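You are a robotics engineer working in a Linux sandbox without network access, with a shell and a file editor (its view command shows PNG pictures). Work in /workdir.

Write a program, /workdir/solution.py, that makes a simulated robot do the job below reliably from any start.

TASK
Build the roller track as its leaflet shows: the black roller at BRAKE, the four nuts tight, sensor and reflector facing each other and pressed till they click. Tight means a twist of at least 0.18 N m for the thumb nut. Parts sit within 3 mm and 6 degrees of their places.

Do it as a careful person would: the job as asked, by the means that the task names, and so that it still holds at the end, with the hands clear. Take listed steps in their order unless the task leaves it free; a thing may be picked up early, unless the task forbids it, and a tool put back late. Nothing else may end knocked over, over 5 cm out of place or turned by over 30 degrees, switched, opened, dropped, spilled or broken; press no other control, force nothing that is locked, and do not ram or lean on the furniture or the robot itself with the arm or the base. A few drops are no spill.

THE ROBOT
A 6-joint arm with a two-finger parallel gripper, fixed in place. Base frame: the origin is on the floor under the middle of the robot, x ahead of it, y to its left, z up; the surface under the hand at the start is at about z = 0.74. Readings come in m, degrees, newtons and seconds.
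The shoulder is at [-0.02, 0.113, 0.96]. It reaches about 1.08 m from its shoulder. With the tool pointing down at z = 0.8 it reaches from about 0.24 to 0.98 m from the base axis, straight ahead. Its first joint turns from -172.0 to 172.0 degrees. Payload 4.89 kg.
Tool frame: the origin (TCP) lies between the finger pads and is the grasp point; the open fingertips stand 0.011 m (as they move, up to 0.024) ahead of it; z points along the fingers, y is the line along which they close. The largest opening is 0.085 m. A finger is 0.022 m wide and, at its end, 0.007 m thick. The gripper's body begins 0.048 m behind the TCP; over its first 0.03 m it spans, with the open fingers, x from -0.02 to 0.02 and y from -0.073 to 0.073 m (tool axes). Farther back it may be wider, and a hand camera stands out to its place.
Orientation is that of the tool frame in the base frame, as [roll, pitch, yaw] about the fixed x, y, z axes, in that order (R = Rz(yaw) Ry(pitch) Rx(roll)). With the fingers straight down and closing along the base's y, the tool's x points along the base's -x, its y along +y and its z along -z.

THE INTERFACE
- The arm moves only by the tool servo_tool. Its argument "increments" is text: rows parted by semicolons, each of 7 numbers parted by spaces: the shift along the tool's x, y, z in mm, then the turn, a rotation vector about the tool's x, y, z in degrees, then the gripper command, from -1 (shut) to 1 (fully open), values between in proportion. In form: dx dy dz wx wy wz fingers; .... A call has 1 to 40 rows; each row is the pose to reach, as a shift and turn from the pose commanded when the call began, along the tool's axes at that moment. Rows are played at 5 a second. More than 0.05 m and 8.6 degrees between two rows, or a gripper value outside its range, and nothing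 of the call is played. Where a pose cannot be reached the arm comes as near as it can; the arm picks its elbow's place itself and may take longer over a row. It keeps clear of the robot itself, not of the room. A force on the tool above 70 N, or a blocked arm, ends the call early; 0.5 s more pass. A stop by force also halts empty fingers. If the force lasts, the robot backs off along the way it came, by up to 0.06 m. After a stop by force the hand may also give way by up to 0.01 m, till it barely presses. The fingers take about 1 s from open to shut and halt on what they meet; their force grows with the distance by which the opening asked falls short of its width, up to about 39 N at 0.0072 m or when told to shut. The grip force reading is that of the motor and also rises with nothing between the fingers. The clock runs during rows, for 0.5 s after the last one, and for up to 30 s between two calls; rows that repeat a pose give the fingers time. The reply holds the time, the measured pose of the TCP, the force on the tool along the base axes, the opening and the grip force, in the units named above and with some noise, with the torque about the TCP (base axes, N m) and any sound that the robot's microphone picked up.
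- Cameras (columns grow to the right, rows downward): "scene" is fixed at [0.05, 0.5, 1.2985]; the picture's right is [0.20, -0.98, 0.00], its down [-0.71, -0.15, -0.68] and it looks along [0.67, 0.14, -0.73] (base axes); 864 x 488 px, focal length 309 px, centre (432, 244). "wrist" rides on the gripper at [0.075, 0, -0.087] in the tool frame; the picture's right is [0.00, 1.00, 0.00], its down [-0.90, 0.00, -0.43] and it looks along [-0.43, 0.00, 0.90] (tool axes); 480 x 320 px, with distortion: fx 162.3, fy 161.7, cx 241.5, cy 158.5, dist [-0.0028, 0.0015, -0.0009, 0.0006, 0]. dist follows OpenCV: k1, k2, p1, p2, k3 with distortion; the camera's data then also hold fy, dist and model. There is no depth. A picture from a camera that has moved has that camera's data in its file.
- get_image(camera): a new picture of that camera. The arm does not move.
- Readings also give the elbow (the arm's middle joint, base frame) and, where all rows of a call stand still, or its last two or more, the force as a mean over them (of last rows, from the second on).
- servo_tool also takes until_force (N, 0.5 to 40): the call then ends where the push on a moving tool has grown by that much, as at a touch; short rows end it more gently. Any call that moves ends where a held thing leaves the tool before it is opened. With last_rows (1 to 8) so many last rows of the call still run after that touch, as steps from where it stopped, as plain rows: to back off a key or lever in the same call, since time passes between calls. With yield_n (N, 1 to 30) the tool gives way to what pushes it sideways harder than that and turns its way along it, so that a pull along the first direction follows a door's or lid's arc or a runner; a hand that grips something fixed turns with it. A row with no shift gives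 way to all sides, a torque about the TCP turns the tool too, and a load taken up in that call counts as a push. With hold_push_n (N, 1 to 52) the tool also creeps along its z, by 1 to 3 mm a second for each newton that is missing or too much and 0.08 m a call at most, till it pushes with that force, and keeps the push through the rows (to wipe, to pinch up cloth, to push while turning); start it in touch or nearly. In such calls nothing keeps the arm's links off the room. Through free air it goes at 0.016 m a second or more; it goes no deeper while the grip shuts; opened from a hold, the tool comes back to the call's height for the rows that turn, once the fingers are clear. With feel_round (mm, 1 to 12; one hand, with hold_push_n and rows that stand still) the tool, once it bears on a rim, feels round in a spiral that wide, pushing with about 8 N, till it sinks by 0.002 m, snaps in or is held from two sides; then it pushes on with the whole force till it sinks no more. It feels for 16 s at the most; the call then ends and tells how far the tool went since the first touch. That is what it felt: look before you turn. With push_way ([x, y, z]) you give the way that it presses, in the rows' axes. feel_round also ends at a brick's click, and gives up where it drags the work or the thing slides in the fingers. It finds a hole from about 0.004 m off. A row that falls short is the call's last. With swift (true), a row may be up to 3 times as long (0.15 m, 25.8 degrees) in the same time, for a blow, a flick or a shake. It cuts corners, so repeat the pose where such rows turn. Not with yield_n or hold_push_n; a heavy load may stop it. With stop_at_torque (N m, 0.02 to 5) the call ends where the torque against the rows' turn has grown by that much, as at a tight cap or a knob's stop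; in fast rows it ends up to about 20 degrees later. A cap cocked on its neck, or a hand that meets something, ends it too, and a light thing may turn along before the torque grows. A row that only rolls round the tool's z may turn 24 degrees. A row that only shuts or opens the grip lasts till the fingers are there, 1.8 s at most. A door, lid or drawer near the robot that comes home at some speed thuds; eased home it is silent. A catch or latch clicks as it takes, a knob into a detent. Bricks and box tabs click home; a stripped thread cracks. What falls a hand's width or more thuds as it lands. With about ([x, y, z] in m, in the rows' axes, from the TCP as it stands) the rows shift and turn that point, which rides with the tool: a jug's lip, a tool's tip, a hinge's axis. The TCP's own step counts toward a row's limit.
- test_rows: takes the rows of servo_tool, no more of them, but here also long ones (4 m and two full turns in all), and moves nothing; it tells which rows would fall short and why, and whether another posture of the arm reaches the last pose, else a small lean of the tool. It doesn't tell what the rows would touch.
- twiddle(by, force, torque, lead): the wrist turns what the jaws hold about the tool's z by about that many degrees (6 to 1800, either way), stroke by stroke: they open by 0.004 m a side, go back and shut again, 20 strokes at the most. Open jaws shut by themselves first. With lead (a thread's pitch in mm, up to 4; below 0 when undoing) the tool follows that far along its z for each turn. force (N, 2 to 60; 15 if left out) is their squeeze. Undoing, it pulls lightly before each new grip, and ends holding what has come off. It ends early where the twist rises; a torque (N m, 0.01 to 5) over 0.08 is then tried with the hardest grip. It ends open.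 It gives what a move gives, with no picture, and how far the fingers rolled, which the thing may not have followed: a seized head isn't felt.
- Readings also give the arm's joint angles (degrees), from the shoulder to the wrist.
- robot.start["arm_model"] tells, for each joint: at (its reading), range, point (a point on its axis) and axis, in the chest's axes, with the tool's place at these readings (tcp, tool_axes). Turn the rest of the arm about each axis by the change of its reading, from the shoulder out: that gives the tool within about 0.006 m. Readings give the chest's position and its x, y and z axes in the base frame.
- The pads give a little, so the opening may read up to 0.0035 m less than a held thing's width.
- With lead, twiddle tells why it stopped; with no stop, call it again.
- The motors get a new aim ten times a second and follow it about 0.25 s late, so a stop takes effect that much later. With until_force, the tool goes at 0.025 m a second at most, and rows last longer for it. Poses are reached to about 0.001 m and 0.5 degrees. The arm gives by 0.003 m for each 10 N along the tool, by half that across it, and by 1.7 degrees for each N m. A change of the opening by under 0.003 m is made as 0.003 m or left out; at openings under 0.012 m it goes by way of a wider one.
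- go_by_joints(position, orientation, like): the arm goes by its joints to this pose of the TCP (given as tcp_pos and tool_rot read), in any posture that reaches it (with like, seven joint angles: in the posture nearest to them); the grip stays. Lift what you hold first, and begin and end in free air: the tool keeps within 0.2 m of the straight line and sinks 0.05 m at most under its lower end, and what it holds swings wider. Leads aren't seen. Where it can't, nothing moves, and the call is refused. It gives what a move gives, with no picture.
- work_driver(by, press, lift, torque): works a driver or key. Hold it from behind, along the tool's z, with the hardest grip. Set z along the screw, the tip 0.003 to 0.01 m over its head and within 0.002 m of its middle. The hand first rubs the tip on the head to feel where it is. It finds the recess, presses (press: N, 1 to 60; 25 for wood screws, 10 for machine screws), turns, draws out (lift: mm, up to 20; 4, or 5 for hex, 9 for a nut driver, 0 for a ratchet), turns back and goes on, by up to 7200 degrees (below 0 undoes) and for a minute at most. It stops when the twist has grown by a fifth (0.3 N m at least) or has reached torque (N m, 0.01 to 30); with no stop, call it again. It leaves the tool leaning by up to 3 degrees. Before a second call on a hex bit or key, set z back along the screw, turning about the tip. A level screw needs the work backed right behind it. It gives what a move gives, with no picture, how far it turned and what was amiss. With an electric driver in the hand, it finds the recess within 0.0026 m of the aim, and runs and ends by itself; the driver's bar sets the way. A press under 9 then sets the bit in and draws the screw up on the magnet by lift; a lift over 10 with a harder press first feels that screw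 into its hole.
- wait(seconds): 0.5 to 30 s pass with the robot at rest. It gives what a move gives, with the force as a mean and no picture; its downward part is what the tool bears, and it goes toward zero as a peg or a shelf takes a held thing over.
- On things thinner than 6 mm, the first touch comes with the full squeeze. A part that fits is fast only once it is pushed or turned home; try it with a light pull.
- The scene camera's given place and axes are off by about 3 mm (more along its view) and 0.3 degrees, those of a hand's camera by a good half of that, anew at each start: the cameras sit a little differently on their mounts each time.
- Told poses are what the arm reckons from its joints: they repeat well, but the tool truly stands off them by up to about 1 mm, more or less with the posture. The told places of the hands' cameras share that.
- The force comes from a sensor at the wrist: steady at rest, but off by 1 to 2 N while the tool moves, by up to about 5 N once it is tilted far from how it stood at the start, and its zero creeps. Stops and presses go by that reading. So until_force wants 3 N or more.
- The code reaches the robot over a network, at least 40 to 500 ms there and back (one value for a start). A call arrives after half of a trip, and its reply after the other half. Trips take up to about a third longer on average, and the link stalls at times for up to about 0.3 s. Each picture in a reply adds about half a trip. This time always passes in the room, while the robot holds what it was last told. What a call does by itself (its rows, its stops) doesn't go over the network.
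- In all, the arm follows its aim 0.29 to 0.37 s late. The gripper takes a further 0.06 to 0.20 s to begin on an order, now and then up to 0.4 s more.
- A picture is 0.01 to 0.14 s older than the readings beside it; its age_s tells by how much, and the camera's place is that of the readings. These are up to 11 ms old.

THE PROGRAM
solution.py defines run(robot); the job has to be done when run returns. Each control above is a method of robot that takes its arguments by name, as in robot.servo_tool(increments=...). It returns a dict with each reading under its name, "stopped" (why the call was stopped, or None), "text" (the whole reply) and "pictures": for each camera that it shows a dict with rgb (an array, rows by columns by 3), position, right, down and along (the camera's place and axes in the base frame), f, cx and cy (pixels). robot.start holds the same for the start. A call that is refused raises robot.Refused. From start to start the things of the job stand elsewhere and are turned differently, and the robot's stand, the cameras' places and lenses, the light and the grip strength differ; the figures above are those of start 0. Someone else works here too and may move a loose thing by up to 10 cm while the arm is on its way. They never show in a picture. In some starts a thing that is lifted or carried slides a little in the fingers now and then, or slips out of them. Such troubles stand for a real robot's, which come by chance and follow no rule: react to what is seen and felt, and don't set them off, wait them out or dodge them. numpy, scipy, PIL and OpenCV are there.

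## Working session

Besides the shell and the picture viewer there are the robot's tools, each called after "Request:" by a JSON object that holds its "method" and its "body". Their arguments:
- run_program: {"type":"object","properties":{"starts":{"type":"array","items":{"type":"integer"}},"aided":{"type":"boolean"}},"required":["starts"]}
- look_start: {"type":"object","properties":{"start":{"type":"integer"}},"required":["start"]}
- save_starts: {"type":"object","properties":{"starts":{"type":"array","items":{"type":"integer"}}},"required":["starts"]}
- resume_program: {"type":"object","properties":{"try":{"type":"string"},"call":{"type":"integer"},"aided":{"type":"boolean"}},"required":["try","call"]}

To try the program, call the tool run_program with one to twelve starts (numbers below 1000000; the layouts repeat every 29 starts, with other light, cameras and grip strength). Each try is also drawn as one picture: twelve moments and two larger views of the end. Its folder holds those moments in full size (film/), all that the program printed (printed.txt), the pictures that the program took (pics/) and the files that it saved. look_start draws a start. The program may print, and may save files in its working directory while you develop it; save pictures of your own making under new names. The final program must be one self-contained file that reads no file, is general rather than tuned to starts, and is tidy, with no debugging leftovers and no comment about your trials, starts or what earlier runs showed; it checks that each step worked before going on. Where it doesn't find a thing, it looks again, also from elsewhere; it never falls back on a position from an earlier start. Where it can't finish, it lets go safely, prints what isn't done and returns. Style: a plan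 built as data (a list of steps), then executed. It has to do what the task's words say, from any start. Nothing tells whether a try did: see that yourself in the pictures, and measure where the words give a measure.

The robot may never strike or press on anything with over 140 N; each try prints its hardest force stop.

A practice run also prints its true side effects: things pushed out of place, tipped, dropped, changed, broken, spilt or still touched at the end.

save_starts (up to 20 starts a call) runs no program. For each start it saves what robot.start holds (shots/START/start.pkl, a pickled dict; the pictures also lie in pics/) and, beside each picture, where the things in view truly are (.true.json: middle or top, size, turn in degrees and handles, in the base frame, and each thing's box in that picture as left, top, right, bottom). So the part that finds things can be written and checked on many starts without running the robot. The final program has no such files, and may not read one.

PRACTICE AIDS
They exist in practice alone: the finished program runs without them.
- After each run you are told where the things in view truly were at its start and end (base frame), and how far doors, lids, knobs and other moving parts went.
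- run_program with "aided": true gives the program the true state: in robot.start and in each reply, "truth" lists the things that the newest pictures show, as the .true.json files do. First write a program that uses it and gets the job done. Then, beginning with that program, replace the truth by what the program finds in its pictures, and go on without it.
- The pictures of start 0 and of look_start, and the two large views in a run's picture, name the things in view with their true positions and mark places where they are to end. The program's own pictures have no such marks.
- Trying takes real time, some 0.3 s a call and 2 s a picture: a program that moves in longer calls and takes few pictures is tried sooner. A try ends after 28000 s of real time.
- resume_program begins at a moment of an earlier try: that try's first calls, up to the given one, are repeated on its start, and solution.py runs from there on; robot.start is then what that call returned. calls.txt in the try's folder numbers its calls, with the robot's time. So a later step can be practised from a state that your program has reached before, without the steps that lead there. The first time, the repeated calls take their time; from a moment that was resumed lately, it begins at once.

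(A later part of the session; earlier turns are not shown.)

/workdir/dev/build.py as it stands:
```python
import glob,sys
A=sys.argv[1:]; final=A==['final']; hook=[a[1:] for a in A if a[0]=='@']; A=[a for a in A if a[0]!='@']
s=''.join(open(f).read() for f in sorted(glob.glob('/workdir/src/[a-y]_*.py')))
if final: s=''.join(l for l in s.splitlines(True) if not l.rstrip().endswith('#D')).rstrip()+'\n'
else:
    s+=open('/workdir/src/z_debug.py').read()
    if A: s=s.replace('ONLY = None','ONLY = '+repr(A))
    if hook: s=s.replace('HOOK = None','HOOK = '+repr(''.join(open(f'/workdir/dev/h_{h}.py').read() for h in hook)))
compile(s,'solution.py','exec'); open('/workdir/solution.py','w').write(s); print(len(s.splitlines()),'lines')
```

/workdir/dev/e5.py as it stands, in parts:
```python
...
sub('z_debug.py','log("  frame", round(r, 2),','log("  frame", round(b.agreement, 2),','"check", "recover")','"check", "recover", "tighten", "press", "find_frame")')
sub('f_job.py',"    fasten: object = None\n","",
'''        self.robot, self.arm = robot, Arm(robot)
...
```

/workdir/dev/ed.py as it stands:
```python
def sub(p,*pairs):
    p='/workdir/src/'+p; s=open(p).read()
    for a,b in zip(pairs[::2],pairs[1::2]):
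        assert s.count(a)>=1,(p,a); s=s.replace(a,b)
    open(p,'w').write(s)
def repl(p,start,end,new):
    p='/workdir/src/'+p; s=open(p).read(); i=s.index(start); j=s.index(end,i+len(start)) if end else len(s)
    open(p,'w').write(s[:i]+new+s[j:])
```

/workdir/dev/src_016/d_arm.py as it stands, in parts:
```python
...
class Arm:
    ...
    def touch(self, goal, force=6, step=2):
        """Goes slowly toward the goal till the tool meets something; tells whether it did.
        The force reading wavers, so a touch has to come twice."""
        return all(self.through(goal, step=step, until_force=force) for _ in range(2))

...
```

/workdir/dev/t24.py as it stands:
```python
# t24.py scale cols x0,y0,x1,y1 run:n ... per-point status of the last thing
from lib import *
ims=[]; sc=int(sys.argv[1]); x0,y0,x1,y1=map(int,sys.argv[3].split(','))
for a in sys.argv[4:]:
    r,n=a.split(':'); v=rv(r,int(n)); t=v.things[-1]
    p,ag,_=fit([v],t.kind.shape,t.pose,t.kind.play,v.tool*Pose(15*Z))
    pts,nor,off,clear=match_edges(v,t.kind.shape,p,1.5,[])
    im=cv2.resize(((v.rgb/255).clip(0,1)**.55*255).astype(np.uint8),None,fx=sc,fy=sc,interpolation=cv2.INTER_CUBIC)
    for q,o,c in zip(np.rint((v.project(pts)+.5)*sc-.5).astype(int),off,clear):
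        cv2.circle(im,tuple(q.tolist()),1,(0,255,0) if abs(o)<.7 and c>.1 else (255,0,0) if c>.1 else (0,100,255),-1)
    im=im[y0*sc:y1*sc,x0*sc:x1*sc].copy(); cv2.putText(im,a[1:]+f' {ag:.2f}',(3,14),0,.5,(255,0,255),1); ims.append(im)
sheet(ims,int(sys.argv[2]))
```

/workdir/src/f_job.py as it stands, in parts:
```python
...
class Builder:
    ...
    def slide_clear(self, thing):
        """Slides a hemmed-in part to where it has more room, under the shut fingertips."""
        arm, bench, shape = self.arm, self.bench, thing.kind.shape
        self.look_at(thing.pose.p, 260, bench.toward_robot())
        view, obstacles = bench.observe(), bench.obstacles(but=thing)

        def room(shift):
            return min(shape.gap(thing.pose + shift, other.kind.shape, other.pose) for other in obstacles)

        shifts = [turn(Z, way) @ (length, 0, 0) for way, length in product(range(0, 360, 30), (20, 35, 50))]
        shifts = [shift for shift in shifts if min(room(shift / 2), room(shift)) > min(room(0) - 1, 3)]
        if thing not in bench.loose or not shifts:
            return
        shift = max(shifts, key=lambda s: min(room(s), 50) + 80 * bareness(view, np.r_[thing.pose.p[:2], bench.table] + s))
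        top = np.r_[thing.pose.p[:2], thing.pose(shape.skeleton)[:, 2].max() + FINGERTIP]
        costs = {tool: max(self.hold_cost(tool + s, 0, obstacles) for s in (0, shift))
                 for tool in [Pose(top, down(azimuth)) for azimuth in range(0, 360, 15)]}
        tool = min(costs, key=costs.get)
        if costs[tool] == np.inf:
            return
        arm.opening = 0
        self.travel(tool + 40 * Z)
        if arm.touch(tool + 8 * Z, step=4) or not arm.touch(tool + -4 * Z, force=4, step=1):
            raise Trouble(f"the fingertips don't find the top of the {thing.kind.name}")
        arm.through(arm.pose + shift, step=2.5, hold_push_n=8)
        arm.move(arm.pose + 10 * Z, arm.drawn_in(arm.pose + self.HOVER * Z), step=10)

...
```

Request:
{"method": "run_program", "body": {"starts": [23,26], "aided": true}}

```text
start 23: the program ran to its end; ended at 262 s after 104 calls; force stops 0; side effects: none; picture: runs/021_start23/film.png
truly, at the start (base frame, m): track frame middle [0.441, 0.528, 0.784], turned -46.0 degrees; black brake roller middle [0.319, 0.835, 0.761], turned -38.0 degrees; blue roller middle [0.225, 0.909, 0.761], turned -38.0 degrees; blue roller middle [0.272, 0.872, 0.761], turned -38.0 degrees; blue roller middle [0.367, 0.798, 0.761], turned -38.0 degrees; blue roller middle [0.743, 0.43, 0.761], turned -43.0 degrees; blue roller middle [0.787, 0.389, 0.761], turned -43.0 degrees; blue roller middle [0.831, 0.348, 0.761], turned -43.0 degrees; guide rail middle [0.377, 0.297, 0.748], turned -37.0 degrees; guide rail middle [0.368, 0.404, 0.748], turned -50.0 degrees; end stop middle [0.656, 0.205, 0.758], turned -78.0 degrees; thumb nut middle [0.202, 0.522, 0.747], turned 152.0 degrees; thumb nut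 middle [0.495, 0.151, 0.747], turned 34.0 degrees; thumb nut middle [0.254, 0.708, 0.747], turned 10.0 degrees; thumb nut middle [0.777, 0.223, 0.747], turned 124.0 degrees; light sensor middle [0.603, 0.373, 0.751], turned 63.0 degrees
truly, at the end (base frame, m): track frame middle [0.441, 0.528, 0.784], turned -46.0 degrees; black brake roller middle [0.319, 0.835, 0.761], turned -38.0 degrees; blue roller middle [0.225, 0.909, 0.761], turned -38.0 degrees; blue roller middle [0.272, 0.872, 0.761], turned -38.0 degrees; blue roller middle [0.367, 0.798, 0.761], turned -38.0 degrees; blue roller middle [0.743, 0.43, 0.761], turned -43.0 degrees; blue roller middle [0.787, 0.389, 0.761], turned -43.0 degrees; blue roller middle [0.831, 0.348, 0.761], turned -43.0 degrees; guide rail middle [0.377, 0.297, 0.748], turned -37.0 degrees; guide rail middle [0.343, 0.447, 0.748], turned -50.0 degrees; end stop middle [0.657, 0.156, 0.758], turned -78.0 degrees; thumb nut middle [0.202, 0.522, 0.747], turned 152.0 degrees; thumb nut middle [0.495, 0.151, 0.747], turned 34.0 degrees; thumb nut middle [0.204, 0.709, 0.747], turned 9.0 degrees; thumb nut middle [0.777, 0.223, 0.747], turned 124.0 degrees; light sensor middle [0.579, 0.33, 0.751], turned 63.0 degrees
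The roller track is built.

start 26: the program ran to its end; ended at 274 s after 116 calls; force stops 0; side effects: none; picture: runs/021_start26/film.png
truly, at the start (base frame, m): track frame middle [0.652, 0.528, 0.784], turned -45.0 degrees; black brake roller middle [0.429, 0.834, 0.761], turned -24.0 degrees; blue roller middle [0.32, 0.883, 0.761], turned -24.0 degrees; blue roller middle [0.374, 0.858, 0.761], turned -24.0 degrees; blue roller middle [0.483, 0.809, 0.761], turned -24.0 degrees; blue roller middle [0.82, 0.373, 0.761], turned -47.0 degrees; blue roller middle [0.861, 0.329, 0.761], turned -47.0 degrees; blue roller middle [0.901, 0.285, 0.761], turned -47.0 degrees; guide rail middle [0.529, 0.3, 0.748], turned -48.0 degrees; guide rail middle [0.507, 0.45, 0.748], turned -46.0 degrees; end stop middle [0.967, 0.175, 0.758], turned -106.0 degrees; thumb nut middle [0.297, 0.617, 0.747], turned 27.0 degrees; thumb nut middle [0.721, 0.15, 0.747], turned 42.0 degrees; thumb nut middle [0.395, 0.492, 0.747], turned -160.0 degrees; thumb nut middle [0.726, 0.289, 0.747], turned 26.0 degrees; light sensor middle [0.65, 0.296, 0.751], turned -117.0 degrees
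truly, at the end (base frame, m): track frame middle [0.652, 0.528, 0.784], turned -45.0 degrees; black brake roller middle [0.429, 0.834, 0.761], turned -24.0 degrees; blue roller middle [0.32, 0.883, 0.761], turned -24.0 degrees; blue roller middle [0.374, 0.858, 0.761], turned -24.0 degrees; blue roller middle [0.483, 0.809, 0.761], turned -24.0 degrees; blue roller middle [0.82, 0.373, 0.761], turned -47.0 degrees; blue roller middle [0.861, 0.329, 0.761], turned -47.0 degrees; blue roller middle [0.901, 0.285, 0.761], turned -47.0 degrees; guide rail middle [0.529, 0.3, 0.748], turned -48.0 degrees; guide rail middle [0.465, 0.474, 0.748], turned -46.0 degrees; end stop middle [0.967, 0.175, 0.758], turned -106.0 degrees; thumb nut middle [0.297, 0.617, 0.747], turned 27.0 degrees; thumb nut middle [0.721, 0.15, 0.747], turned 42.0 degrees; thumb nut middle [0.346, 0.492, 0.747], turned -160.0 degrees; thumb nut middle [0.726, 0.289, 0.747], turned 26.0 degrees; light sensor middle [0.64, 0.313, 0.751], turned -117.0 degrees
slide: the fingertips don't find the top of the reflector
The roller track is built.
```

```bash
cd /workdir/dev; grep -E 'BEFORE|AFTER|!!|slide_clear' ../runs/021_start2*/log.txt | cut -c1-200; grep -B22 -A3 '!!' ../runs/021_start26/log.txt | cut -c1-200
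```

```text
../runs/021_start23/log.txt:BEFORE thumb nut [(array([-0., -0., -0.]), 0, None)]
../runs/021_start23/log.txt: slide_clear
../runs/021_start23/log.txt:AFTER thumb nut [(array([-50.,   1.,  -0.]), 0, None)]
../runs/021_start23/log.txt:BEFORE guide rail [(array([-0.,  1.,  0.]), 0, None)]
../runs/021_start23/log.txt: slide_clear
../runs/021_start23/log.txt:AFTER guide rail [(array([-25.,  44.,   0.]), 0, None)]
../runs/021_start23/log.txt:BEFORE end stop [(array([-1., -0.,  0.]), 0, None)]
../runs/021_start23/log.txt: slide_clear
../runs/021_start23/log.txt:AFTER end stop [(array([ -0., -49.,   0.]), 0, None)]
../runs/021_start23/log.txt:BEFORE sensor [(array([1., 0., 0.]), 90, None)]
../runs/021_start23/log.txt: slide_clear
../runs/021_start23/log.txt:AFTER sensor [(array([-23., -43.,   0.]), 90, None)]
../runs/021_start23/log.txt:BEFORE reflector []
../runs/021_start23/log.txt: slide_clear
../runs/021_start23/log.txt:AFTER reflector []
../runs/021_start26/log.txt:BEFORE thumb nut [(array([ 0.,  0., -1.]), 0, None)]
../runs/021_start26/log.txt: slide_clear
../runs/021_start26/log.txt:AFTER thumb nut [(array([-49.,   0.,  -1.]), 0, None)]
../runs/021_start26/log.txt:BEFORE guide rail [(array([ 1.,  1., -0.]), 0, None)]
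../runs/021_start26/log.txt: slide_clear
../runs/021_start26/log.txt:AFTER guide rail [(array([-41.,  25.,  -0.]), 0, None)]
../runs/021_start26/log.txt:BEFORE end stop [(array([ 0., -0., -0.]), 0, None)]
../runs/021_start26/log.txt: slide_clear
../runs/021_start26/log.txt:AFTER end stop [(array([ 0., -0., -0.]), 0, None)]
../runs/021_start26/log.txt:BEFORE sensor [(array([-1.,  0., -0.]), 90, None)]
../runs/021_start26/log.txt: slide_clear
../runs/021_start26/log.txt:AFTER sensor [(array([-11.,  17.,  -0.]), 90, None)]
../runs/021_start26/log.txt:BEFORE reflector []
../runs/021_start26/log.txt: slide_clear
../runs/021_start26/log.txt:!! TROUBLE the fingertips don't find the top of the reflector
../runs/021_start26/log.txt:BEFORE reflector []
../runs/021_start26/log.txt: slide_clear
../runs/021_start26/log.txt:AFTER reflector []
  observe 0.1s 16 new: gone:
   #83 t199 servo  32 p [268.43 -187.86 85.89] F [-0.8  0.5 -0.7] w 69.9 
        err [-0.24 -0.22 0.28 0.16 0.10 0.18]
   #84 picture
  observe 0.1s 16 new: gone:
  attitudes [(-6, [0, -1, 0]), (-64, [0, -1, 0])]
   #85 t206 servo  22 p [243.37 -235.54 158.99] F [-1.4 -0.4 -0.7] w 69.9 
        err [-0.83 -0.17 0.09 -0.20 0.10 -0.32]
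   #86 picture
  observe 0.2s 16 new: gone:
BEFORE reflector []
 slide_clear
   #87 t208 servo  2 p [243.17 -236.89 159.29] F [-0.8  0.1 -0.8] w 69.9 
        err [0.52 0.04 -0.21 0.30 -0.10 0.18]
   #88 picture
  observe 0.3s 16 new: gone:
   #89 t213 servo  14 p [243.10 -200.61 84.59] F [-2.1  0.2 -0.6] w 0.0 
        err [0.24 -0.30 0.10 0.20 0.30 -0.10]
   #90 t216 servo {'until_force': 6} 9 p [243.45 -200.40 52.39] F [-0.6 -0.1 -0.5] w 0.0 
        err [-0.17 -0.29 0.30 0.20 0.30 -0.10]
   #91 t219 servo {'until_force': 4} 13 p [242.60 -199.84 40.99] F [-1.2 -0.2 -1.5] w 0.0 
        err [0.28 0.62 -0.30 -0.20 -0.20 0.20]
!! TROUBLE the fingertips don't find the top of the reflector
 recover
   #92 t220 servo  1 p [242.60 -199.84 40.99] F [-1.2 -0.2 -1.6] w 0.0 
   #93 t222 servo  1 p [242.67 -199.77 40.99] F [-1.2 -0.2 -1.8] w 6.1 
```

```bash
cd /workdir/dev; python3 - <<'E'
from ed import *
sub('f_job.py','''not arm.touch(tool + -4 * Z, force=4, step=1)''','''not arm.touch(tool + -7 * Z, force=4, step=1)''')
E
python3 build.py
```

```text
1521 lines
```

Request:
{"method": "run_program", "body": {"starts": [23,24,25,26,27,28], "aided": true}}

```text
start 23: the program ran to its end; ended at 1999 s after 620 calls; force stops 0; side effects: none; picture: runs/022_start23/film.png
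truly, at the start (base frame, m): track frame middle [0.441, 0.528, 0.784], turned -46.0 degrees; black brake roller middle [0.319, 0.835, 0.761], turned -38.0 degrees; blue roller middle [0.225, 0.909, 0.761], turned -38.0 degrees; blue roller middle [0.272, 0.872, 0.761], turned -38.0 degrees; blue roller middle [0.367, 0.798, 0.761], turned -38.0 degrees; blue roller middle [0.743, 0.43, 0.761], turned -43.0 degrees; blue roller middle [0.787, 0.389, 0.761], turned -43.0 degrees; blue roller middle [0.831, 0.348, 0.761], turned -43.0 degrees; guide rail middle [0.377, 0.297, 0.748], turned -37.0 degrees; guide rail middle [0.368, 0.404, 0.748], turned -50.0 degrees; end stop middle [0.656, 0.205, 0.758], turned -78.0 degrees; thumb nut middle [0.202, 0.522, 0.747], turned 152.0 degrees; thumb nut middle [0.495, 0.151, 0.747], turned 34.0 degrees; thumb nut middle [0.254, 0.708, 0.747], turned 10.0 degrees; thumb nut middle [0.777, 0.223, 0.747], turned 124.0 degrees; light sensor middle [0.603, 0.373, 0.751], turned 63.0 degrees
truly, at the end (base frame, m): track frame middle [0.441, 0.528, 0.784], turned -46.0 degrees; black brake roller middle [0.34, 0.634, 0.787], turned -46.0 degrees; blue roller middle [0.531, 0.435, 0.787], turned -46.0 degrees; blue roller middle [0.436, 0.534, 0.787], turned -46.0 degrees; blue roller middle [0.404, 0.567, 0.787], turned -46.0 degrees; blue roller middle [0.372, 0.601, 0.787], turned -46.0 degrees; blue roller middle [0.499, 0.468, 0.787], turned -46.0 degrees; blue roller middle [0.468, 0.501, 0.787], turned -46.0 degrees; guide rail middle [0.392, 0.492, 0.808], turned -46.0 degrees; guide rail middle [0.478, 0.576, 0.808], turned -46.0 degrees; end stop middle [0.558, 0.407, 0.802], turned -46.0 degrees; thumb nut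 middle [0.312, 0.575, 0.823], turned 130.0 degrees; thumb nut middle [0.558, 0.493, 0.823], turned 61.0 degrees; thumb nut middle [0.398, 0.658, 0.823], turned -18.0 degrees; thumb nut middle [0.472, 0.409, 0.823], turned 137.0 degrees; light sensor middle [0.423, 0.426, 0.822], turned -46.0 degrees
put on guide rail 1: stopped in row 5: the held thing left the tool; the command
put on the reflector: the reflector sits badly in the fingers
put on the reflector: the reflector sits badly in the fingers
put on the reflector: the reflector sits badly in the fingers
put on the reflector: stopped in row 6: the held thing left the tool; the comman
The roller track is built.

start 24: the program ran to its end; ended at 1776 s after 550 calls; force stops 0; side effects: none; picture: runs/022_start24/film.png
truly, at the start (base frame, m): track frame middle [0.588, 0.516, 0.784], turned -46.0 degrees; black brake roller middle [0.413, 0.763, 0.761], turned -43.0 degrees; blue roller middle [0.325, 0.846, 0.761], turned -43.0 degrees; blue roller middle [0.369, 0.805, 0.761], turned -43.0 degrees; blue roller middle [0.456, 0.722, 0.761], turned -43.0 degrees; blue roller middle [0.751, 0.355, 0.761], turned -44.0 degrees; blue roller middle [0.794, 0.314, 0.761], turned -44.0 degrees; blue roller middle [0.837, 0.272, 0.761], turned -44.0 degrees; guide rail middle [0.477, 0.262, 0.748], turned -39.0 degrees; guide rail middle [0.455, 0.403, 0.748], turned -58.0 degrees; end stop middle [0.896, 0.196, 0.758], turned 148.0 degrees; thumb nut middle [0.235, 0.573, 0.747], turned -96.0 degrees; thumb nut middle [0.687, 0.139, 0.747], turned 60.0 degrees; thumb nut middle [0.362, 0.64, 0.747], turned 125.0 degrees; thumb nut middle [0.787, 0.081, 0.747], turned 70.0 degrees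; light sensor middle [0.61, 0.273, 0.751], turned 93.0 degrees
truly, at the end (base frame, m): track frame middle [0.588, 0.516, 0.784], turned -46.0 degrees; black brake roller middle [0.487, 0.621, 0.787], turned -46.0 degrees; blue roller middle [0.678, 0.423, 0.787], turned -46.0 degrees; blue roller middle [0.646, 0.456, 0.787], turned -46.0 degrees; blue roller middle [0.55, 0.554, 0.787], turned -46.0 degrees; blue roller middle [0.519, 0.588, 0.787], turned -46.0 degrees; blue roller middle [0.583, 0.522, 0.787], turned -46.0 degrees; blue roller middle [0.615, 0.489, 0.787], turned -46.0 degrees; guide rail middle [0.54, 0.48, 0.808], turned -46.0 degrees; guide rail middle [0.626, 0.563, 0.808], turned -46.0 degrees; end stop middle [0.704, 0.394, 0.802], turned 134.0 degrees; thumb nut middle [0.619, 0.397, 0.823], turned -148.0 degrees; thumb nut middle [0.546, 0.646, 0.823], turned 85.0 degrees; thumb nut middle [0.459, 0.563, 0.823], turned 107.0 degrees; thumb nut middle [0.705, 0.481, 0.823], turned 96.0 degrees; light sensor middle [0.57, 0.414, 0.822], turned -46.0 degrees
put on the reflector: the reflector sits badly in the fingers
put on the reflector: the reflector sits badly in the fingers
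The roller track is built.

start 25: the program ran to its end; ended at 1664 s after 490 calls; force stops 0; side effects: none; picture: runs/022_start25/film.png
truly, at the start (base frame, m): track frame middle [0.629, 0.53, 0.784], turned -46.0 degrees; black brake roller middle [0.338, 0.708, 0.761], turned -72.0 degrees; blue roller middle [0.301, 0.822, 0.761], turned -72.0 degrees; blue roller middle [0.319, 0.765, 0.761], turned -72.0 degrees; blue roller middle [0.356, 0.651, 0.761], turned -72.0 degrees; blue roller middle [0.815, 0.351, 0.761], turned -42.0 degrees; blue roller middle [0.86, 0.311, 0.761], turned -42.0 degrees; blue roller middle [0.905, 0.271, 0.761], turned -42.0 degrees; guide rail middle [0.493, 0.346, 0.748], turned -43.0 degrees; guide rail middle [0.514, 0.455, 0.748], turned -43.0 degrees; end stop middle [0.739, 0.094, 0.758], turned 88.0 degrees; thumb nut middle [0.238, 0.613, 0.747], turned -135.0 degrees; thumb nut middle [0.809, 0.024, 0.747], turned 142.0 degrees; thumb nut middle [0.386, 0.504, 0.747], turned -30.0 degrees; thumb nut middle [0.767, 0.228, 0.747], turned 126.0 degrees; light sensor middle [0.673, 0.262, 0.751], turned 167.0 degrees
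truly, at the end (base frame, m): track frame middle [0.628, 0.529, 0.784], turned -46.0 degrees; black brake roller middle [0.526, 0.634, 0.787], turned -46.0 degrees; blue roller middle [0.719, 0.436, 0.787], turned -46.0 degrees; blue roller middle [0.686, 0.469, 0.787], turned -46.0 degrees; blue roller middle [0.59, 0.568, 0.787], turned -46.0 degrees; blue roller middle [0.559, 0.601, 0.787], turned -46.0 degrees; blue roller middle [0.622, 0.535, 0.787], turned -46.0 degrees; blue roller middle [0.654, 0.502, 0.787], turned -46.0 degrees; guide rail middle [0.579, 0.494, 0.808], turned -46.0 degrees; guide rail middle [0.665, 0.576, 0.808], turned -46.0 degrees; end stop middle [0.745, 0.408, 0.802], turned 134.0 degrees; thumb nut middle [0.659, 0.411, 0.823], turned -176.0 degrees; thumb nut middle [0.746, 0.495, 0.823], turned 163.0 degrees; thumb nut middle [0.499, 0.576, 0.823], turned -44.0 degrees; thumb nut middle [0.585, 0.66, 0.823], turned 159.0 degrees; light sensor middle [0.61, 0.427, 0.822], turned -46.0 degrees
The roller track is built.

start 26: the program ran to its end; ended at 1718 s after 489 calls; force stops 0; side effects: none; picture: runs/022_start26/film.png
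truly, at the start (base frame, m): track frame middle [0.652, 0.528, 0.784], turned -45.0 degrees; black brake roller middle [0.429, 0.834, 0.761], turned -24.0 degrees; blue roller middle [0.32, 0.883, 0.761], turned -24.0 degrees; blue roller middle [0.374, 0.858, 0.761], turned -24.0 degrees; blue roller middle [0.483, 0.809, 0.761], turned -24.0 degrees; blue roller middle [0.82, 0.373, 0.761], turned -47.0 degrees; blue roller middle [0.861, 0.329, 0.761], turned -47.0 degrees; blue roller middle [0.901, 0.285, 0.761], turned -47.0 degrees; guide rail middle [0.529, 0.3, 0.748], turned -48.0 degrees; guide rail middle [0.507, 0.45, 0.748], turned -46.0 degrees; end stop middle [0.967, 0.175, 0.758], turned -106.0 degrees; thumb nut middle [0.297, 0.617, 0.747], turned 27.0 degrees; thumb nut middle [0.721, 0.15, 0.747], turned 42.0 degrees; thumb nut middle [0.395, 0.492, 0.747], turned -160.0 degrees; thumb nut middle [0.726, 0.289, 0.747], turned 26.0 degrees; light sensor middle [0.65, 0.296, 0.751], turned -117.0 degrees
truly, at the end (base frame, m): track frame middle [0.651, 0.527, 0.784], turned -45.0 degrees; black brake roller middle [0.549, 0.632, 0.787], turned -46.0 degrees; blue roller middle [0.744, 0.436, 0.787], turned -45.0 degrees; blue roller middle [0.71, 0.467, 0.787], turned -45.0 degrees; blue roller middle [0.678, 0.501, 0.787], turned -45.0 degrees; blue roller middle [0.582, 0.598, 0.787], turned -45.0 degrees; blue roller middle [0.647, 0.533, 0.787], turned -45.0 degrees; blue roller middle [0.615, 0.566, 0.787], turned -45.0 degrees; guide rail middle [0.603, 0.49, 0.808], turned -45.0 degrees; guide rail middle [0.688, 0.574, 0.808], turned -45.0 degrees; end stop middle [0.769, 0.408, 0.802], turned -45.0 degrees; thumb nut middle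 [0.684, 0.409, 0.823], turned -23.0 degrees; thumb nut middle [0.769, 0.493, 0.823], turned 42.0 degrees; thumb nut middle [0.522, 0.572, 0.823], turned -171.0 degrees; thumb nut middle [0.607, 0.657, 0.823], turned 41.0 degrees; light sensor middle [0.65, 0.296, 0.751], turned -117.0 degrees
put on the reflector: the reflector sits badly in the fingers
put on the reflector: the reflector sits badly in the fingers
put on the reflector: the reflector sits badly in the fingers
put on the reflector: the reflector sits badly in the fingers
put on the reflector: the reflector sits badly in the fingers
put on the reflector: the reflector sits badly in the fingers
Not done: put on the reflector, click the reflector home, put on the s

start 27: the program ran to its end; ended at 1840 s after 530 calls; force stops 0; side effects: none; picture: runs/022_start27/film.png
truly, at the start (base frame, m): track frame middle [0.582, 0.665, 0.784], turned -48.0 degrees; black brake roller middle [0.305, 0.845, 0.761], turned -83.0 degrees; blue roller middle [0.29, 0.964, 0.761], turned -83.0 degrees; blue roller middle [0.297, 0.905, 0.761], turned -83.0 degrees; blue roller middle [0.312, 0.786, 0.761], turned -83.0 degrees; blue roller middle [0.807, 0.497, 0.761], turned -47.0 degrees; blue roller middle [0.849, 0.454, 0.761], turned -47.0 degrees; blue roller middle [0.89, 0.41, 0.761], turned -47.0 degrees; guide rail middle [0.373, 0.529, 0.748], turned -36.0 degrees; guide rail middle [0.522, 0.464, 0.748], turned -45.0 degrees; end stop middle [0.521, 0.374, 0.758], turned -99.0 degrees; thumb nut middle [0.225, 0.713, 0.747], turned -173.0 degrees; thumb nut middle [0.65, 0.259, 0.747], turned -2.0 degrees; thumb nut middle [0.372, 0.637, 0.747], turned 19.0 degrees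; light sensor middle [0.704, 0.442, 0.751], turned 50.0 degrees; reflector middle [0.747, 0.331, 0.75], turned 161.0 degrees
truly, at the end (base frame, m): track frame middle [0.564, 0.642, 0.784], turned -48.0 degrees; blue roller middle [0.652, 0.546, 0.787], turned -48.0 degrees; guide rail middle [0.515, 0.607, 0.808], turned -48.0 degrees; end stop middle [0.677, 0.518, 0.802], turned -48.0 degrees; light sensor middle [0.704, 0.442, 0.751], turned 50.0 degrees; reflector middle [0.751, 0.331, 0.75], turned 162.0 degrees; roller cradle middle [0.849, 0.453, 0.75], turned -47.0 degrees; roller track leaflet middle [0.758, 0.812, 0.873], turned -44.0 degrees
put on guide rail 1: stopped in row 6: the held thing left the tool; the command
put on the reflector: the reflector sits badly in the fingers
put on the reflector: the reflector sits badly in the fingers
put on the reflector: the reflector sits badly in the fingers
put on the reflector: the reflector sits badly in the fingers
put on the reflector: the reflector sits badly in the fingers
put on the reflector: the reflector sits badly in the fingers
Not done: put on the reflector, click the reflector home, put on the s

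start 28: the simulator could not run this start; take another
```

```bash
cd /workdir/dev; for s in 23 24 26 27; do echo == $s; awk '/== put on the reflector/,0' ../runs/022_start$s/log.txt | grep -E -B1 'held|route|!!' | grep -E 'picture|held|route|!!' | cut -c1-130 | head -24; done
```

```text
== 23
 route 0.0s reflector [296. -13.  11.] None
 route 2.9s reflector [296. -13.  11.] [(36, 28, 0.0), (55, 37, 0.0), (0, 76, 0.0), (0, -6, 0.0)]
   #382 picture
  held 0.49 0.86 [-0.56 -0.01 -0.66 -0.00 -0.18 0.05]
!! TROUBLE the reflector sits badly in the fingers
 route 0.0s reflector [295. -12.  11.] None
 route 3.0s reflector [295. -12.  11.] [(36, 28, 0.0), (55, 39, 0.0), (0, 79, 0.0), (0, -6, 0.0)]
   #408 picture
  held 0.51 0.87 [-1.85 -0.00 -0.67 0.00 1.19 0.01]
!! TROUBLE the reflector sits badly in the fingers
 route 0.0s reflector [293. -13.  11.] None
 route 3.3s reflector [293. -13.  11.] [(36, 28, 0.0), (55, 37, 0.0), (0, 76, 0.0), (0, -6, 0.0)]
   #434 picture
  held 0.56 0.87 [-0.87 -0.00 0.05 -0.00 -0.06 0.01]
   #436 picture
  held 0.49 0.55 [-1.41 0.00 0.51 0.00 -0.30 -0.01]
!! TROUBLE the reflector sits badly in the fingers
 route 0.0s reflector [293. -11.  11.] None
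 route 3.3s reflector [293. -11.  11.] [(36, 27, 0.0), (55, 37, 0.0), (0, 76, 0.0), (0, -6, 0.0)]
   #462 picture
  held 0.58 0.88 [-1.24 0.00 0.31 0.00 0.10 -0.01]
   #464 picture
  held 0.53 0.65 [-1.37 0.00 0.45 -0.00 -0.48 -0.00]
 route 0.1s reflector [ -39. -180.   21.] [(1, 74, 0.0), (0, -6, 0.0)]
== 24
 route 0.0s reflector [ 355. -114.   11.] None
 route 3.4s reflector [ 355. -114.   11.] [(46, -62, 0.0), (45, 16, 0.0), (0, 30, 0.0), (0, -13, 0.0)]
   #364 picture
  held 0.67 0.64 [6.39 0.17 0.78 -0.01 8.85 0.08]
   #366 picture
  held 0.49 0.61 [-0.74 -0.01 -0.61 -0.00 -0.54 0.03]
!! TROUBLE the reflector sits badly in the fingers
 route 0.0s reflector [ 355. -114.   11.] None
 route 3.5s reflector [ 355. -114.   11.] [(46, -64, 0.0), (45, 16, 0.0), (0, 30, 0.0), (0, -13, 0.0)]
   #392 picture
  held 0.7 0.72 [2.57 -0.30 -1.20 0.01 -3.99 0.05]
   #394 picture
  held 0.48 0.49 [0.61 0.00 -0.70 0.00 -0.19 -0.01]
!! TROUBLE the reflector sits badly in the fingers
 route 0.0s reflector [ 356. -114.   11.] None
 route 3.6s reflector [ 356. -114.   11.] [(46, -64, 0.0), (45, 16, 0.0), (0, 30, 0.0), (0, -13, 0.0)]
   #420 picture
  held 0.58 0.74 [-1.59 -0.01 0.12 -0.00 -0.07 0.04]
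   #422 picture
  held 0.54 0.55 [-0.32 -0.00 -0.83 -0.00 -0.88 0.00]
 route 0.1s reflector [   0. -220.   21.] [(1, 28, 0.0), (0, -13, 0.0)]
   #441 picture
  held 1.0 0.61 [0.52 -0.27 -0.34 0.00 -1.85 -0.03]
   #443 picture
== 26
 route 0.0s reflector [ 240. -200.   12.] None
 route 2.8s reflector [ 240. -200.   12.] [(46, 75, 0.0), (45, 14, 0.0), (0, 27, 0.0), (0, -16, 0.0)]
   #351 picture
  held 0.46 0.61 [0.74 0.01 0.44 0.00 0.07 -0.04]
!! TROUBLE the reflector sits badly in the fingers
 route 0.0s reflector [ 240. -199.   12.] None
 route 2.7s reflector [ 240. -199.   12.] [(45, 76, 0.0), (45, 14, 0.0), (0, 27, 0.0), (0, -16, 0.0)]
   #377 picture
  held 0.57 0.58 [-0.03 0.00 0.50 0.00 -0.24 -0.02]
   #379 picture
  held 0.45 0.71 [7.20 -0.03 0.33 -0.00 4.21 -0.01]
!! TROUBLE the reflector sits badly in the fingers
 route 0.0s reflector [ 239. -200.   12.] None
 route 2.8s reflector [ 239. -200.   12.] [(45, 75, 0.0), (45, 14, 0.0), (0, 27, 0.0), (0, -16, 0.0)]
   #405 picture
  held 0.48 0.55 [-0.55 0.00 0.56 -0.00 0.43 0.00]
!! TROUBLE the reflector sits badly in the fingers
 route 0.0s reflector [ 238. -200.   12.] None
 route 3.1s reflector [ 238. -200.   12.] [(45, 75, 0.0), (45, 14, 0.0), (0, 27, 0.0), (0, -16, 0.0)]
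   #431 picture
  held 0.51 0.58 [0.04 0.00 0.59 0.00 0.21 0.00]
!! TROUBLE the reflector sits badly in the fingers
 route 0.0s reflector [ 240. -200.   12.] None
 route 3.1s reflector [ 240. -200.   12.] [(45, 75, 0.0), (45, 14, 0.0), (0, 27, 0.0), (0, -16, 0.0)]
== 27
 route 0.0s reflector [358. -99.  11.] None
 route 3.9s reflector [358. -99.  11.] [(35, 139, 0.0), (55, 40, 0.0), (0, 73, 0.0), (0, -4, 0.0)]
   #388 picture
  held 0.45 0.78 [6.39 -0.00 2.57 -0.00 17.95 0.00]
!! TROUBLE the reflector sits badly in the fingers
 route 0.0s reflector [359. -99.  11.] None
 route 4.1s reflector [359. -99.  11.] [(35, 139, 0.0), (55, 40, 0.0), (0, 73, 0.0), (0, -4, 0.0)]
   #414 picture
  held 0.56 0.88 [-1.08 -0.01 0.13 -0.00 0.20 0.04]
   #416 picture
  held 0.48 0.44 [0.33 -0.00 -0.73 -0.00 -0.73 0.01]
!! TROUBLE the reflector sits badly in the fingers
 route 0.0s reflector [358. -99.  11.] None
 route 4.6s reflector [358. -99.  11.] [(35, 139, 0.0), (55, 40, 0.0), (0, 73, 0.0), (0, -4, 0.0)]
   #442 picture
  held 0.49 0.72 [5.67 0.00 2.53 -0.00 17.99 0.00]
!! TROUBLE the reflector sits badly in the fingers
 route 0.0s reflector [358. -99.  11.] None
 route 4.6s reflector [358. -99.  11.] [(35, 139, 0.0), (55, 40, 0.0), (0, 73, 0.0), (0, -4, 0.0)]
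   #468 picture
  held 0.56 0.87 [-1.16 -0.01 -0.02 -0.00 -0.20 0.07]
   #470 picture
  held 0.47 0.42 [0.36 -0.00 -0.72 -0.00 -0.78 0.01]
!! TROUBLE the reflector sits badly in the fingers
```

```bash
cd /workdir/dev; ls -la --time-style=full-iso ../runs/022_start28 | head; tail -5 ../runs/022_start28/log.txt; for s in 23 24 25 26 27; do stat -c '%y %n' ../runs/022_start$s/log.txt ../runs/022_start$s/v002.pkl; tail -1 ../runs/022_start$s/log.txt; done; rm -f c.png; python3 t24.py 3 4 160,130,330,290 022_start23:382 022_start23:436 022_start24:364 022_start24:366 022_start26:351 022_start26:379 022_start27:388 022_start27:416
```

```text
total 6940
drwxr-xr-x  4 agent agent   4096 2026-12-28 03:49:50.787220963 +0000 .
drwxr-xr-x 61 agent agent   4096 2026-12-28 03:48:46.483218612 +0000 ..
drwxr-xr-x  2 agent agent   4096 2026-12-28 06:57:57.335633477 +0000 .link
-rw-r--r--  1 agent agent   5175 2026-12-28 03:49:53.295560382 +0000 log.txt
drwxr-xr-x  2 agent agent   4096 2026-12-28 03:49:50.352494947 +0000 pics
-rw-r--r--  1 agent agent      0 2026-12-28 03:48:46.810018975 +0000 printed.txt
-rw-r--r--  1 agent agent  77283 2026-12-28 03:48:46.489857364 +0000 solution.py
-rw-r--r--  1 agent agent 463583 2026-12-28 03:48:48.941767838 +0000 v002.pkl
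-rw-r--r--  1 agent agent 463795 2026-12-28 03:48:51.757059270 +0000 v004.pkl
  observe 0.4s 15 new: gone:
   #41 t92 servo  4 p [275.65 82.66 78.70] F [-0.1  0.6 -0.1] w 42.4 
        err [0.43 -0.03 -0.12 0.10 -0.10 0.04]
   #42 t95 servo {'until_force': 6} 10 p [281.65 86.09 45.60] F [0.  0.  0.2] w 42.4 
        err [-0.10 -0.49 0.38 -0.30 0.22 0.10]
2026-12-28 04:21:36.236415288 +0000 ../runs/022_start23/log.txt
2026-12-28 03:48:35.029844197 +0000 ../runs/022_start23/v002.pkl
END 1999.2 620 93.219579911
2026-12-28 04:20:04.351287247 +0000 ../runs/022_start24/log.txt
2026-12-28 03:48:35.620006972 +0000 ../runs/022_start24/v002.pkl
END 1775.5 550 83.841637307
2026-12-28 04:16:49.726152315 +0000 ../runs/022_start25/log.txt
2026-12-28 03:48:48.485105405 +0000 ../runs/022_start25/v002.pkl
END 1664.2 490 63.821236676
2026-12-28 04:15:42.669641412 +0000 ../runs/022_start26/log.txt
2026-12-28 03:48:35.540743597 +0000 ../runs/022_start26/v002.pkl
END 1717.9 489 71.026039789
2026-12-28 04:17:01.035280547 +0000 ../runs/022_start27/log.txt
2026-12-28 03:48:36.244143755 +0000 ../runs/022_start27/v002.pkl
END 1840.3 530 78.814841444
```

View /workdir/dev/c.png

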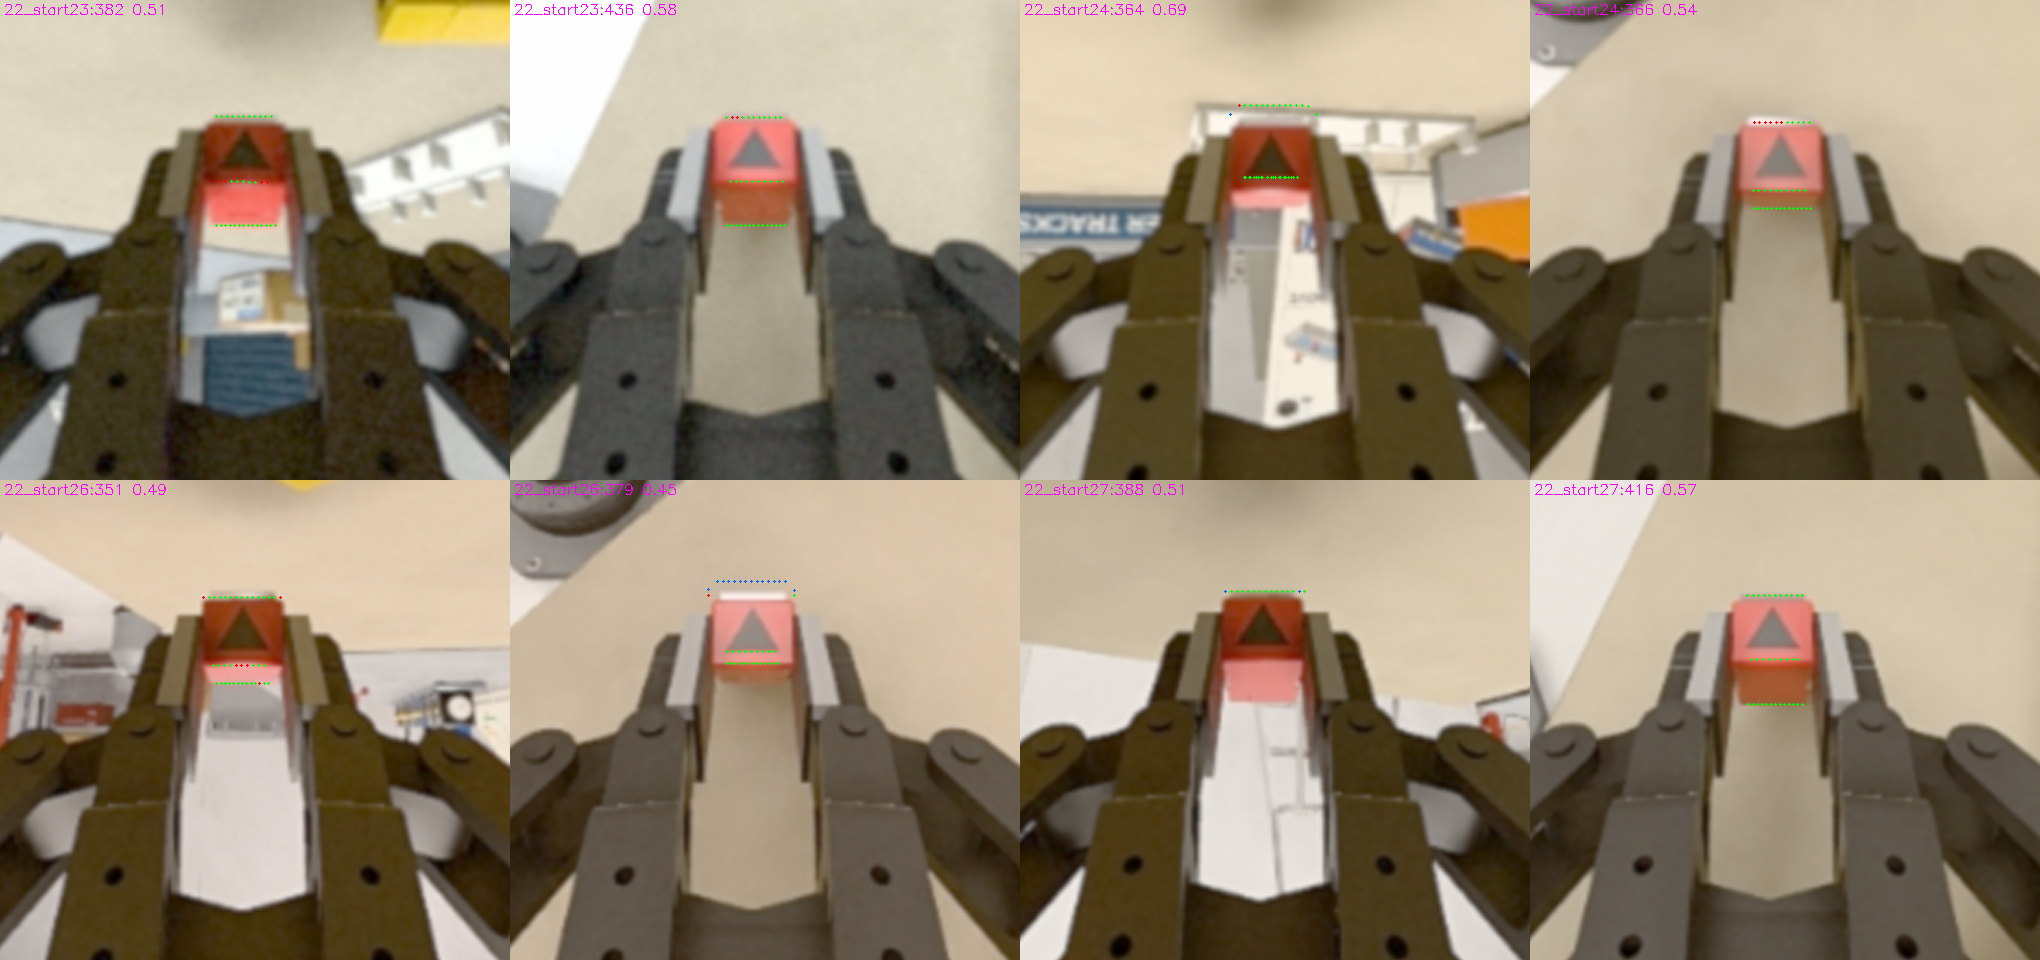

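```bash
cd /workdir/dev; cat lib.py t21.py st.py
```

```text
import glob,pickle,json,time,sys,os
os.environ['OPENBLAS_NUM_THREADS']='1'
from PIL import Image
exec(''.join(open(f).read() for f in sorted(glob.glob('/workdir/src/[a-y]_*.py'))))
np.set_printoptions(precision=2,suppress=True,linewidth=170)
def load(f):
    if f.endswith('.png'):
        p=json.load(open(f[:-4]+'.json')); p['rgb']=np.array(Image.open(f).convert('RGB')); return p
    d=pickle.load(open(f,'rb')); return d['pictures']['wrist']
def toolof(d): return Pose(1000*np.array(d['tcp_pos']),Rotation.from_euler('xyz',d['tool_rot'],degrees=True).as_matrix())
_d=pickle.load(open('/workdir/shots/0/start.pkl','rb')); M0=toolof(_d).inv*View(_d['pictures']['wrist']).told
def wv(f,mount=Pose(),w=85,grow=4):
    v=View(load(f),mount); v.tool=v.told*M0.inv; v.mask_hand(v.tool,w,grow); return v
PAL=dict(table=(120,110,60),grey=(110,120,140),white=(255,255,255),dark=(0,0,0),blue=(0,0,255),red=(255,0,0),orange=(255,130,0),yellow=(255,255,0))
def classes(v):
    im=np.full(v.rgb.shape,(200,0,200),np.uint8)
    for k,c in PAL.items(): im[v.colours[k]]=c
    im[~v.free]//=2; im[~v.free,1]+=60
    return im
def draw(v,items,sc=2,im=None):
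    im=cv2.resize(v.rgb.clip(0,255).astype(np.uint8) if im is None else im,None,fx=sc,fy=sc,interpolation=cv2.INTER_CUBIC)
    for shape,pose in items:
        e=pose.inv(v.eye.p); P,_=shape.edges(e); P=P[~shape.hides(e,P)]
        for p in np.rint((v.project(pose(P))+.5)*sc-.5).astype(int):
            if 0<=p[0]<im.shape[1] and 0<=p[1]<im.shape[0]: im[p[1],p[0]]=(0,255,0)
    return im
def sheet(ims,cols,name='c'):
    H=max(i.shape[0] for i in ims);W=max(i.shape[1] for i in ims)
    ims=[np.pad(i,((0,H-i.shape[0]),(0,W-i.shape[1]),(0,0))) for i in ims]
    while len(ims)%cols: ims.append(ims[0]*0)
    Image.fromarray(np.vstack([np.hstack(ims[i:i+cols]) for i in range(0,len(ims),cols)])).save(f'/workdir/dev/{name}.png')
ALL={k.name:k for k in KINDS+[TRACK]}
def rundir(r): return sorted(glob.glob(f'/workdir/runs/{r}'))[-1] if '_' in r else sorted(glob.glob(f'/workdir/runs/*_start{r}'))[-1]
def rv(r,n):
    r=rundir(r); d=pickle.load(open(f'{r}/v{n:03d}.pkl','rb'))
    v=View(d.get('pic') or load(sorted(glob.glob(f'{r}/pics/*wrist.png'))[1+sorted(glob.glob(f'{r}/v*.pkl')).index(f'{r}/v{n:03d}.pkl')]),Pose.of(d['mount'])); v.tool=Pose.of(d['tool']); v.mask_hand(v.tool,d['width'],3)
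    v.things=[Thing(ALL[k],Pose.of(p)) for k,p in d['things']]; v.table=d['table']; v.truth=d.get('truth'); v.held=d['held']; v.width=d['width']; return v
def overlay(v,sc,things=None,im=None):
    things=v.things if things is None else things
    im=cv2.resize(v.rgb.clip(0,255).astype(np.uint8) if im is None else im,None,fx=sc,fy=sc,interpolation=cv2.INTER_CUBIC)
    for t in things:
        e=t.pose.inv(v.eye.p); P,_=t.kind.shape.edges(e); P=t.pose(P[~t.kind.shape.hides(e,P)])
        P=P[v.at(v.free,P)]
        for o in things:
            if o is not t and len(P): P=P[~o.kind.shape.hides(o.pose.inv(v.eye.p),o.pose.inv(P))]
        for p in np.rint((v.project(P)+.5)*sc-.5).astype(int):
            if 0<=p[0]<im.shape[1] and 0<=p[1]<im.shape[0]: im[p[1],p[0]]=(0,255,0) if t.kind is TRACK else (0,255,255)
    return im
# held fits, redone, against truth
from lib import *
import collections,re,types
from multiprocessing import Pool
def one(r):
    out=[]; L=open(rundir(r)+'/log.txt').read().split('\n')
    for i,l in enumerate(L):
        if not l.startswith('  held'): continue
        n=int([x for x in L[max(i-4,0):i] if 'picture' in x][-1].split()[0][1:]); v=rv(r,n)
        if not v.held: continue
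        t=v.things[-1]; off=np.array(l.split('[')[1].rstrip(']').split(),float); h=v.tool.inv*t.pose
        h=Pose(h.p-off[:3],turn(off[3:],1).T@h.R)
        b=types.SimpleNamespace(held=Thing(t.kind,h),grasp=Grasp(h.inv,0))
        a=Bench.measure_held(b,v); p=b.held.pose
        key=t.kind.name.split()[-1]; tr=[x for x in v.truth or [] if key in x['name']]
        if not tr: continue
        x=min(tr,key=lambda x:np.linalg.norm(1000*np.array(x['centre'])-t.pose.p)); c=v.tool.inv(1000*np.array(x['centre']))
        if np.linalg.norm(c-p.p)>25: continue
        new=np.r_[p.p-h.p,Pose(R=p.R@h.R.T).six[3:]]
        out.append((t.kind.name,r[1:3]+r[9:]+'#'+str(n),a,float(l.split()[1]),p.p-c,new,off,x['tilt']))
    return out
if __name__=='__main__':
    runs=[os.path.basename(r) for a in sys.argv[1:] if not a.startswith('-') for r in sorted(glob.glob('/workdir/runs/'+a+'*'))]
    R=sum(Pool(4).map(one,runs),[]); S=collections.defaultdict(list)
    for o in R: S[o[0]].append(o)
    for k,A in S.items():
        E=np.array([o[4] for o in A]); N=np.array([o[5] for o in A]); a=np.array([o[2] for o in A])
        print(f'{k:12s} n{len(A)} agree med {np.median(a):.2f} (old {np.median([o[3] for o in A]):.2f}) low',[(round(float(o[2]),2),o[1]) for o in sorted(A,key=lambda o:o[2])[:3]],'err med',np.median(E,0),'sd',E.std(0))
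        for o in A:
            if np.abs(o[4]-np.median(E,0)).max()>2 or abs(o[5][4])>2 or abs(o[5][0])>3: print('     ',o[1],round(o[2],2),'err',o[4],'new',o[5],'old',o[6][[0,2,4]],'tilt',o[7])
import sys,glob,re,collections,numpy as np
np.set_printoptions(precision=2,suppress=True,linewidth=200)
S=collections.defaultdict(list)
for r in sys.argv[1:]:
  for d in sorted(glob.glob(f'/workdir/runs/{r}*')):
    step=''; n=0; tag=d.split('start')[-1]
    for l in open(d+'/log.txt'):
        m=re.match(r'\s+#(\d+)',l)
        if m: n=int(m.group(1))
        if l.startswith('=='): step=re.sub(r' \d| at BRAKE|lay in the |put on |the |thumb |guide |light ','',l[3:].strip())
        w=l.replace('[',' ').replace(']',' ').split()
        if l.startswith('  shows'): S['shows',step].append((f'{tag}#{n}',[float(x) for x in w[1:]]))
        if l.startswith('  held'): S['held',step].append((f'{tag}#{n}',[float(x) for x in w[1:]]))
        if l.startswith('  frame'): S['frame',step].append((f'{tag}#{n}',[float(w[1])]))
for k in sorted(S):
    A=np.array([x[1] for x in S[k]]); o=np.argsort(A[:,0])[:3]
    s=f'{k[0]} {k[1][:20]:20s} n{len(A)} med {np.median(A[:,0]):.2f} low '+' '.join(f'{A[i,0]:.2f}({S[k][i][0]})' for i in o)
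    if A.shape[1]>1:
        G=A[A[:,1]>0.3] if (A[:,1]>.3).any() else A
        s+=f' col {np.sort(A[:,1])[:3]} max|off| {np.round(np.abs(G[:,2:]).max(0),1)} z {G[:,4].mean():.1f}'
    print(s)
```

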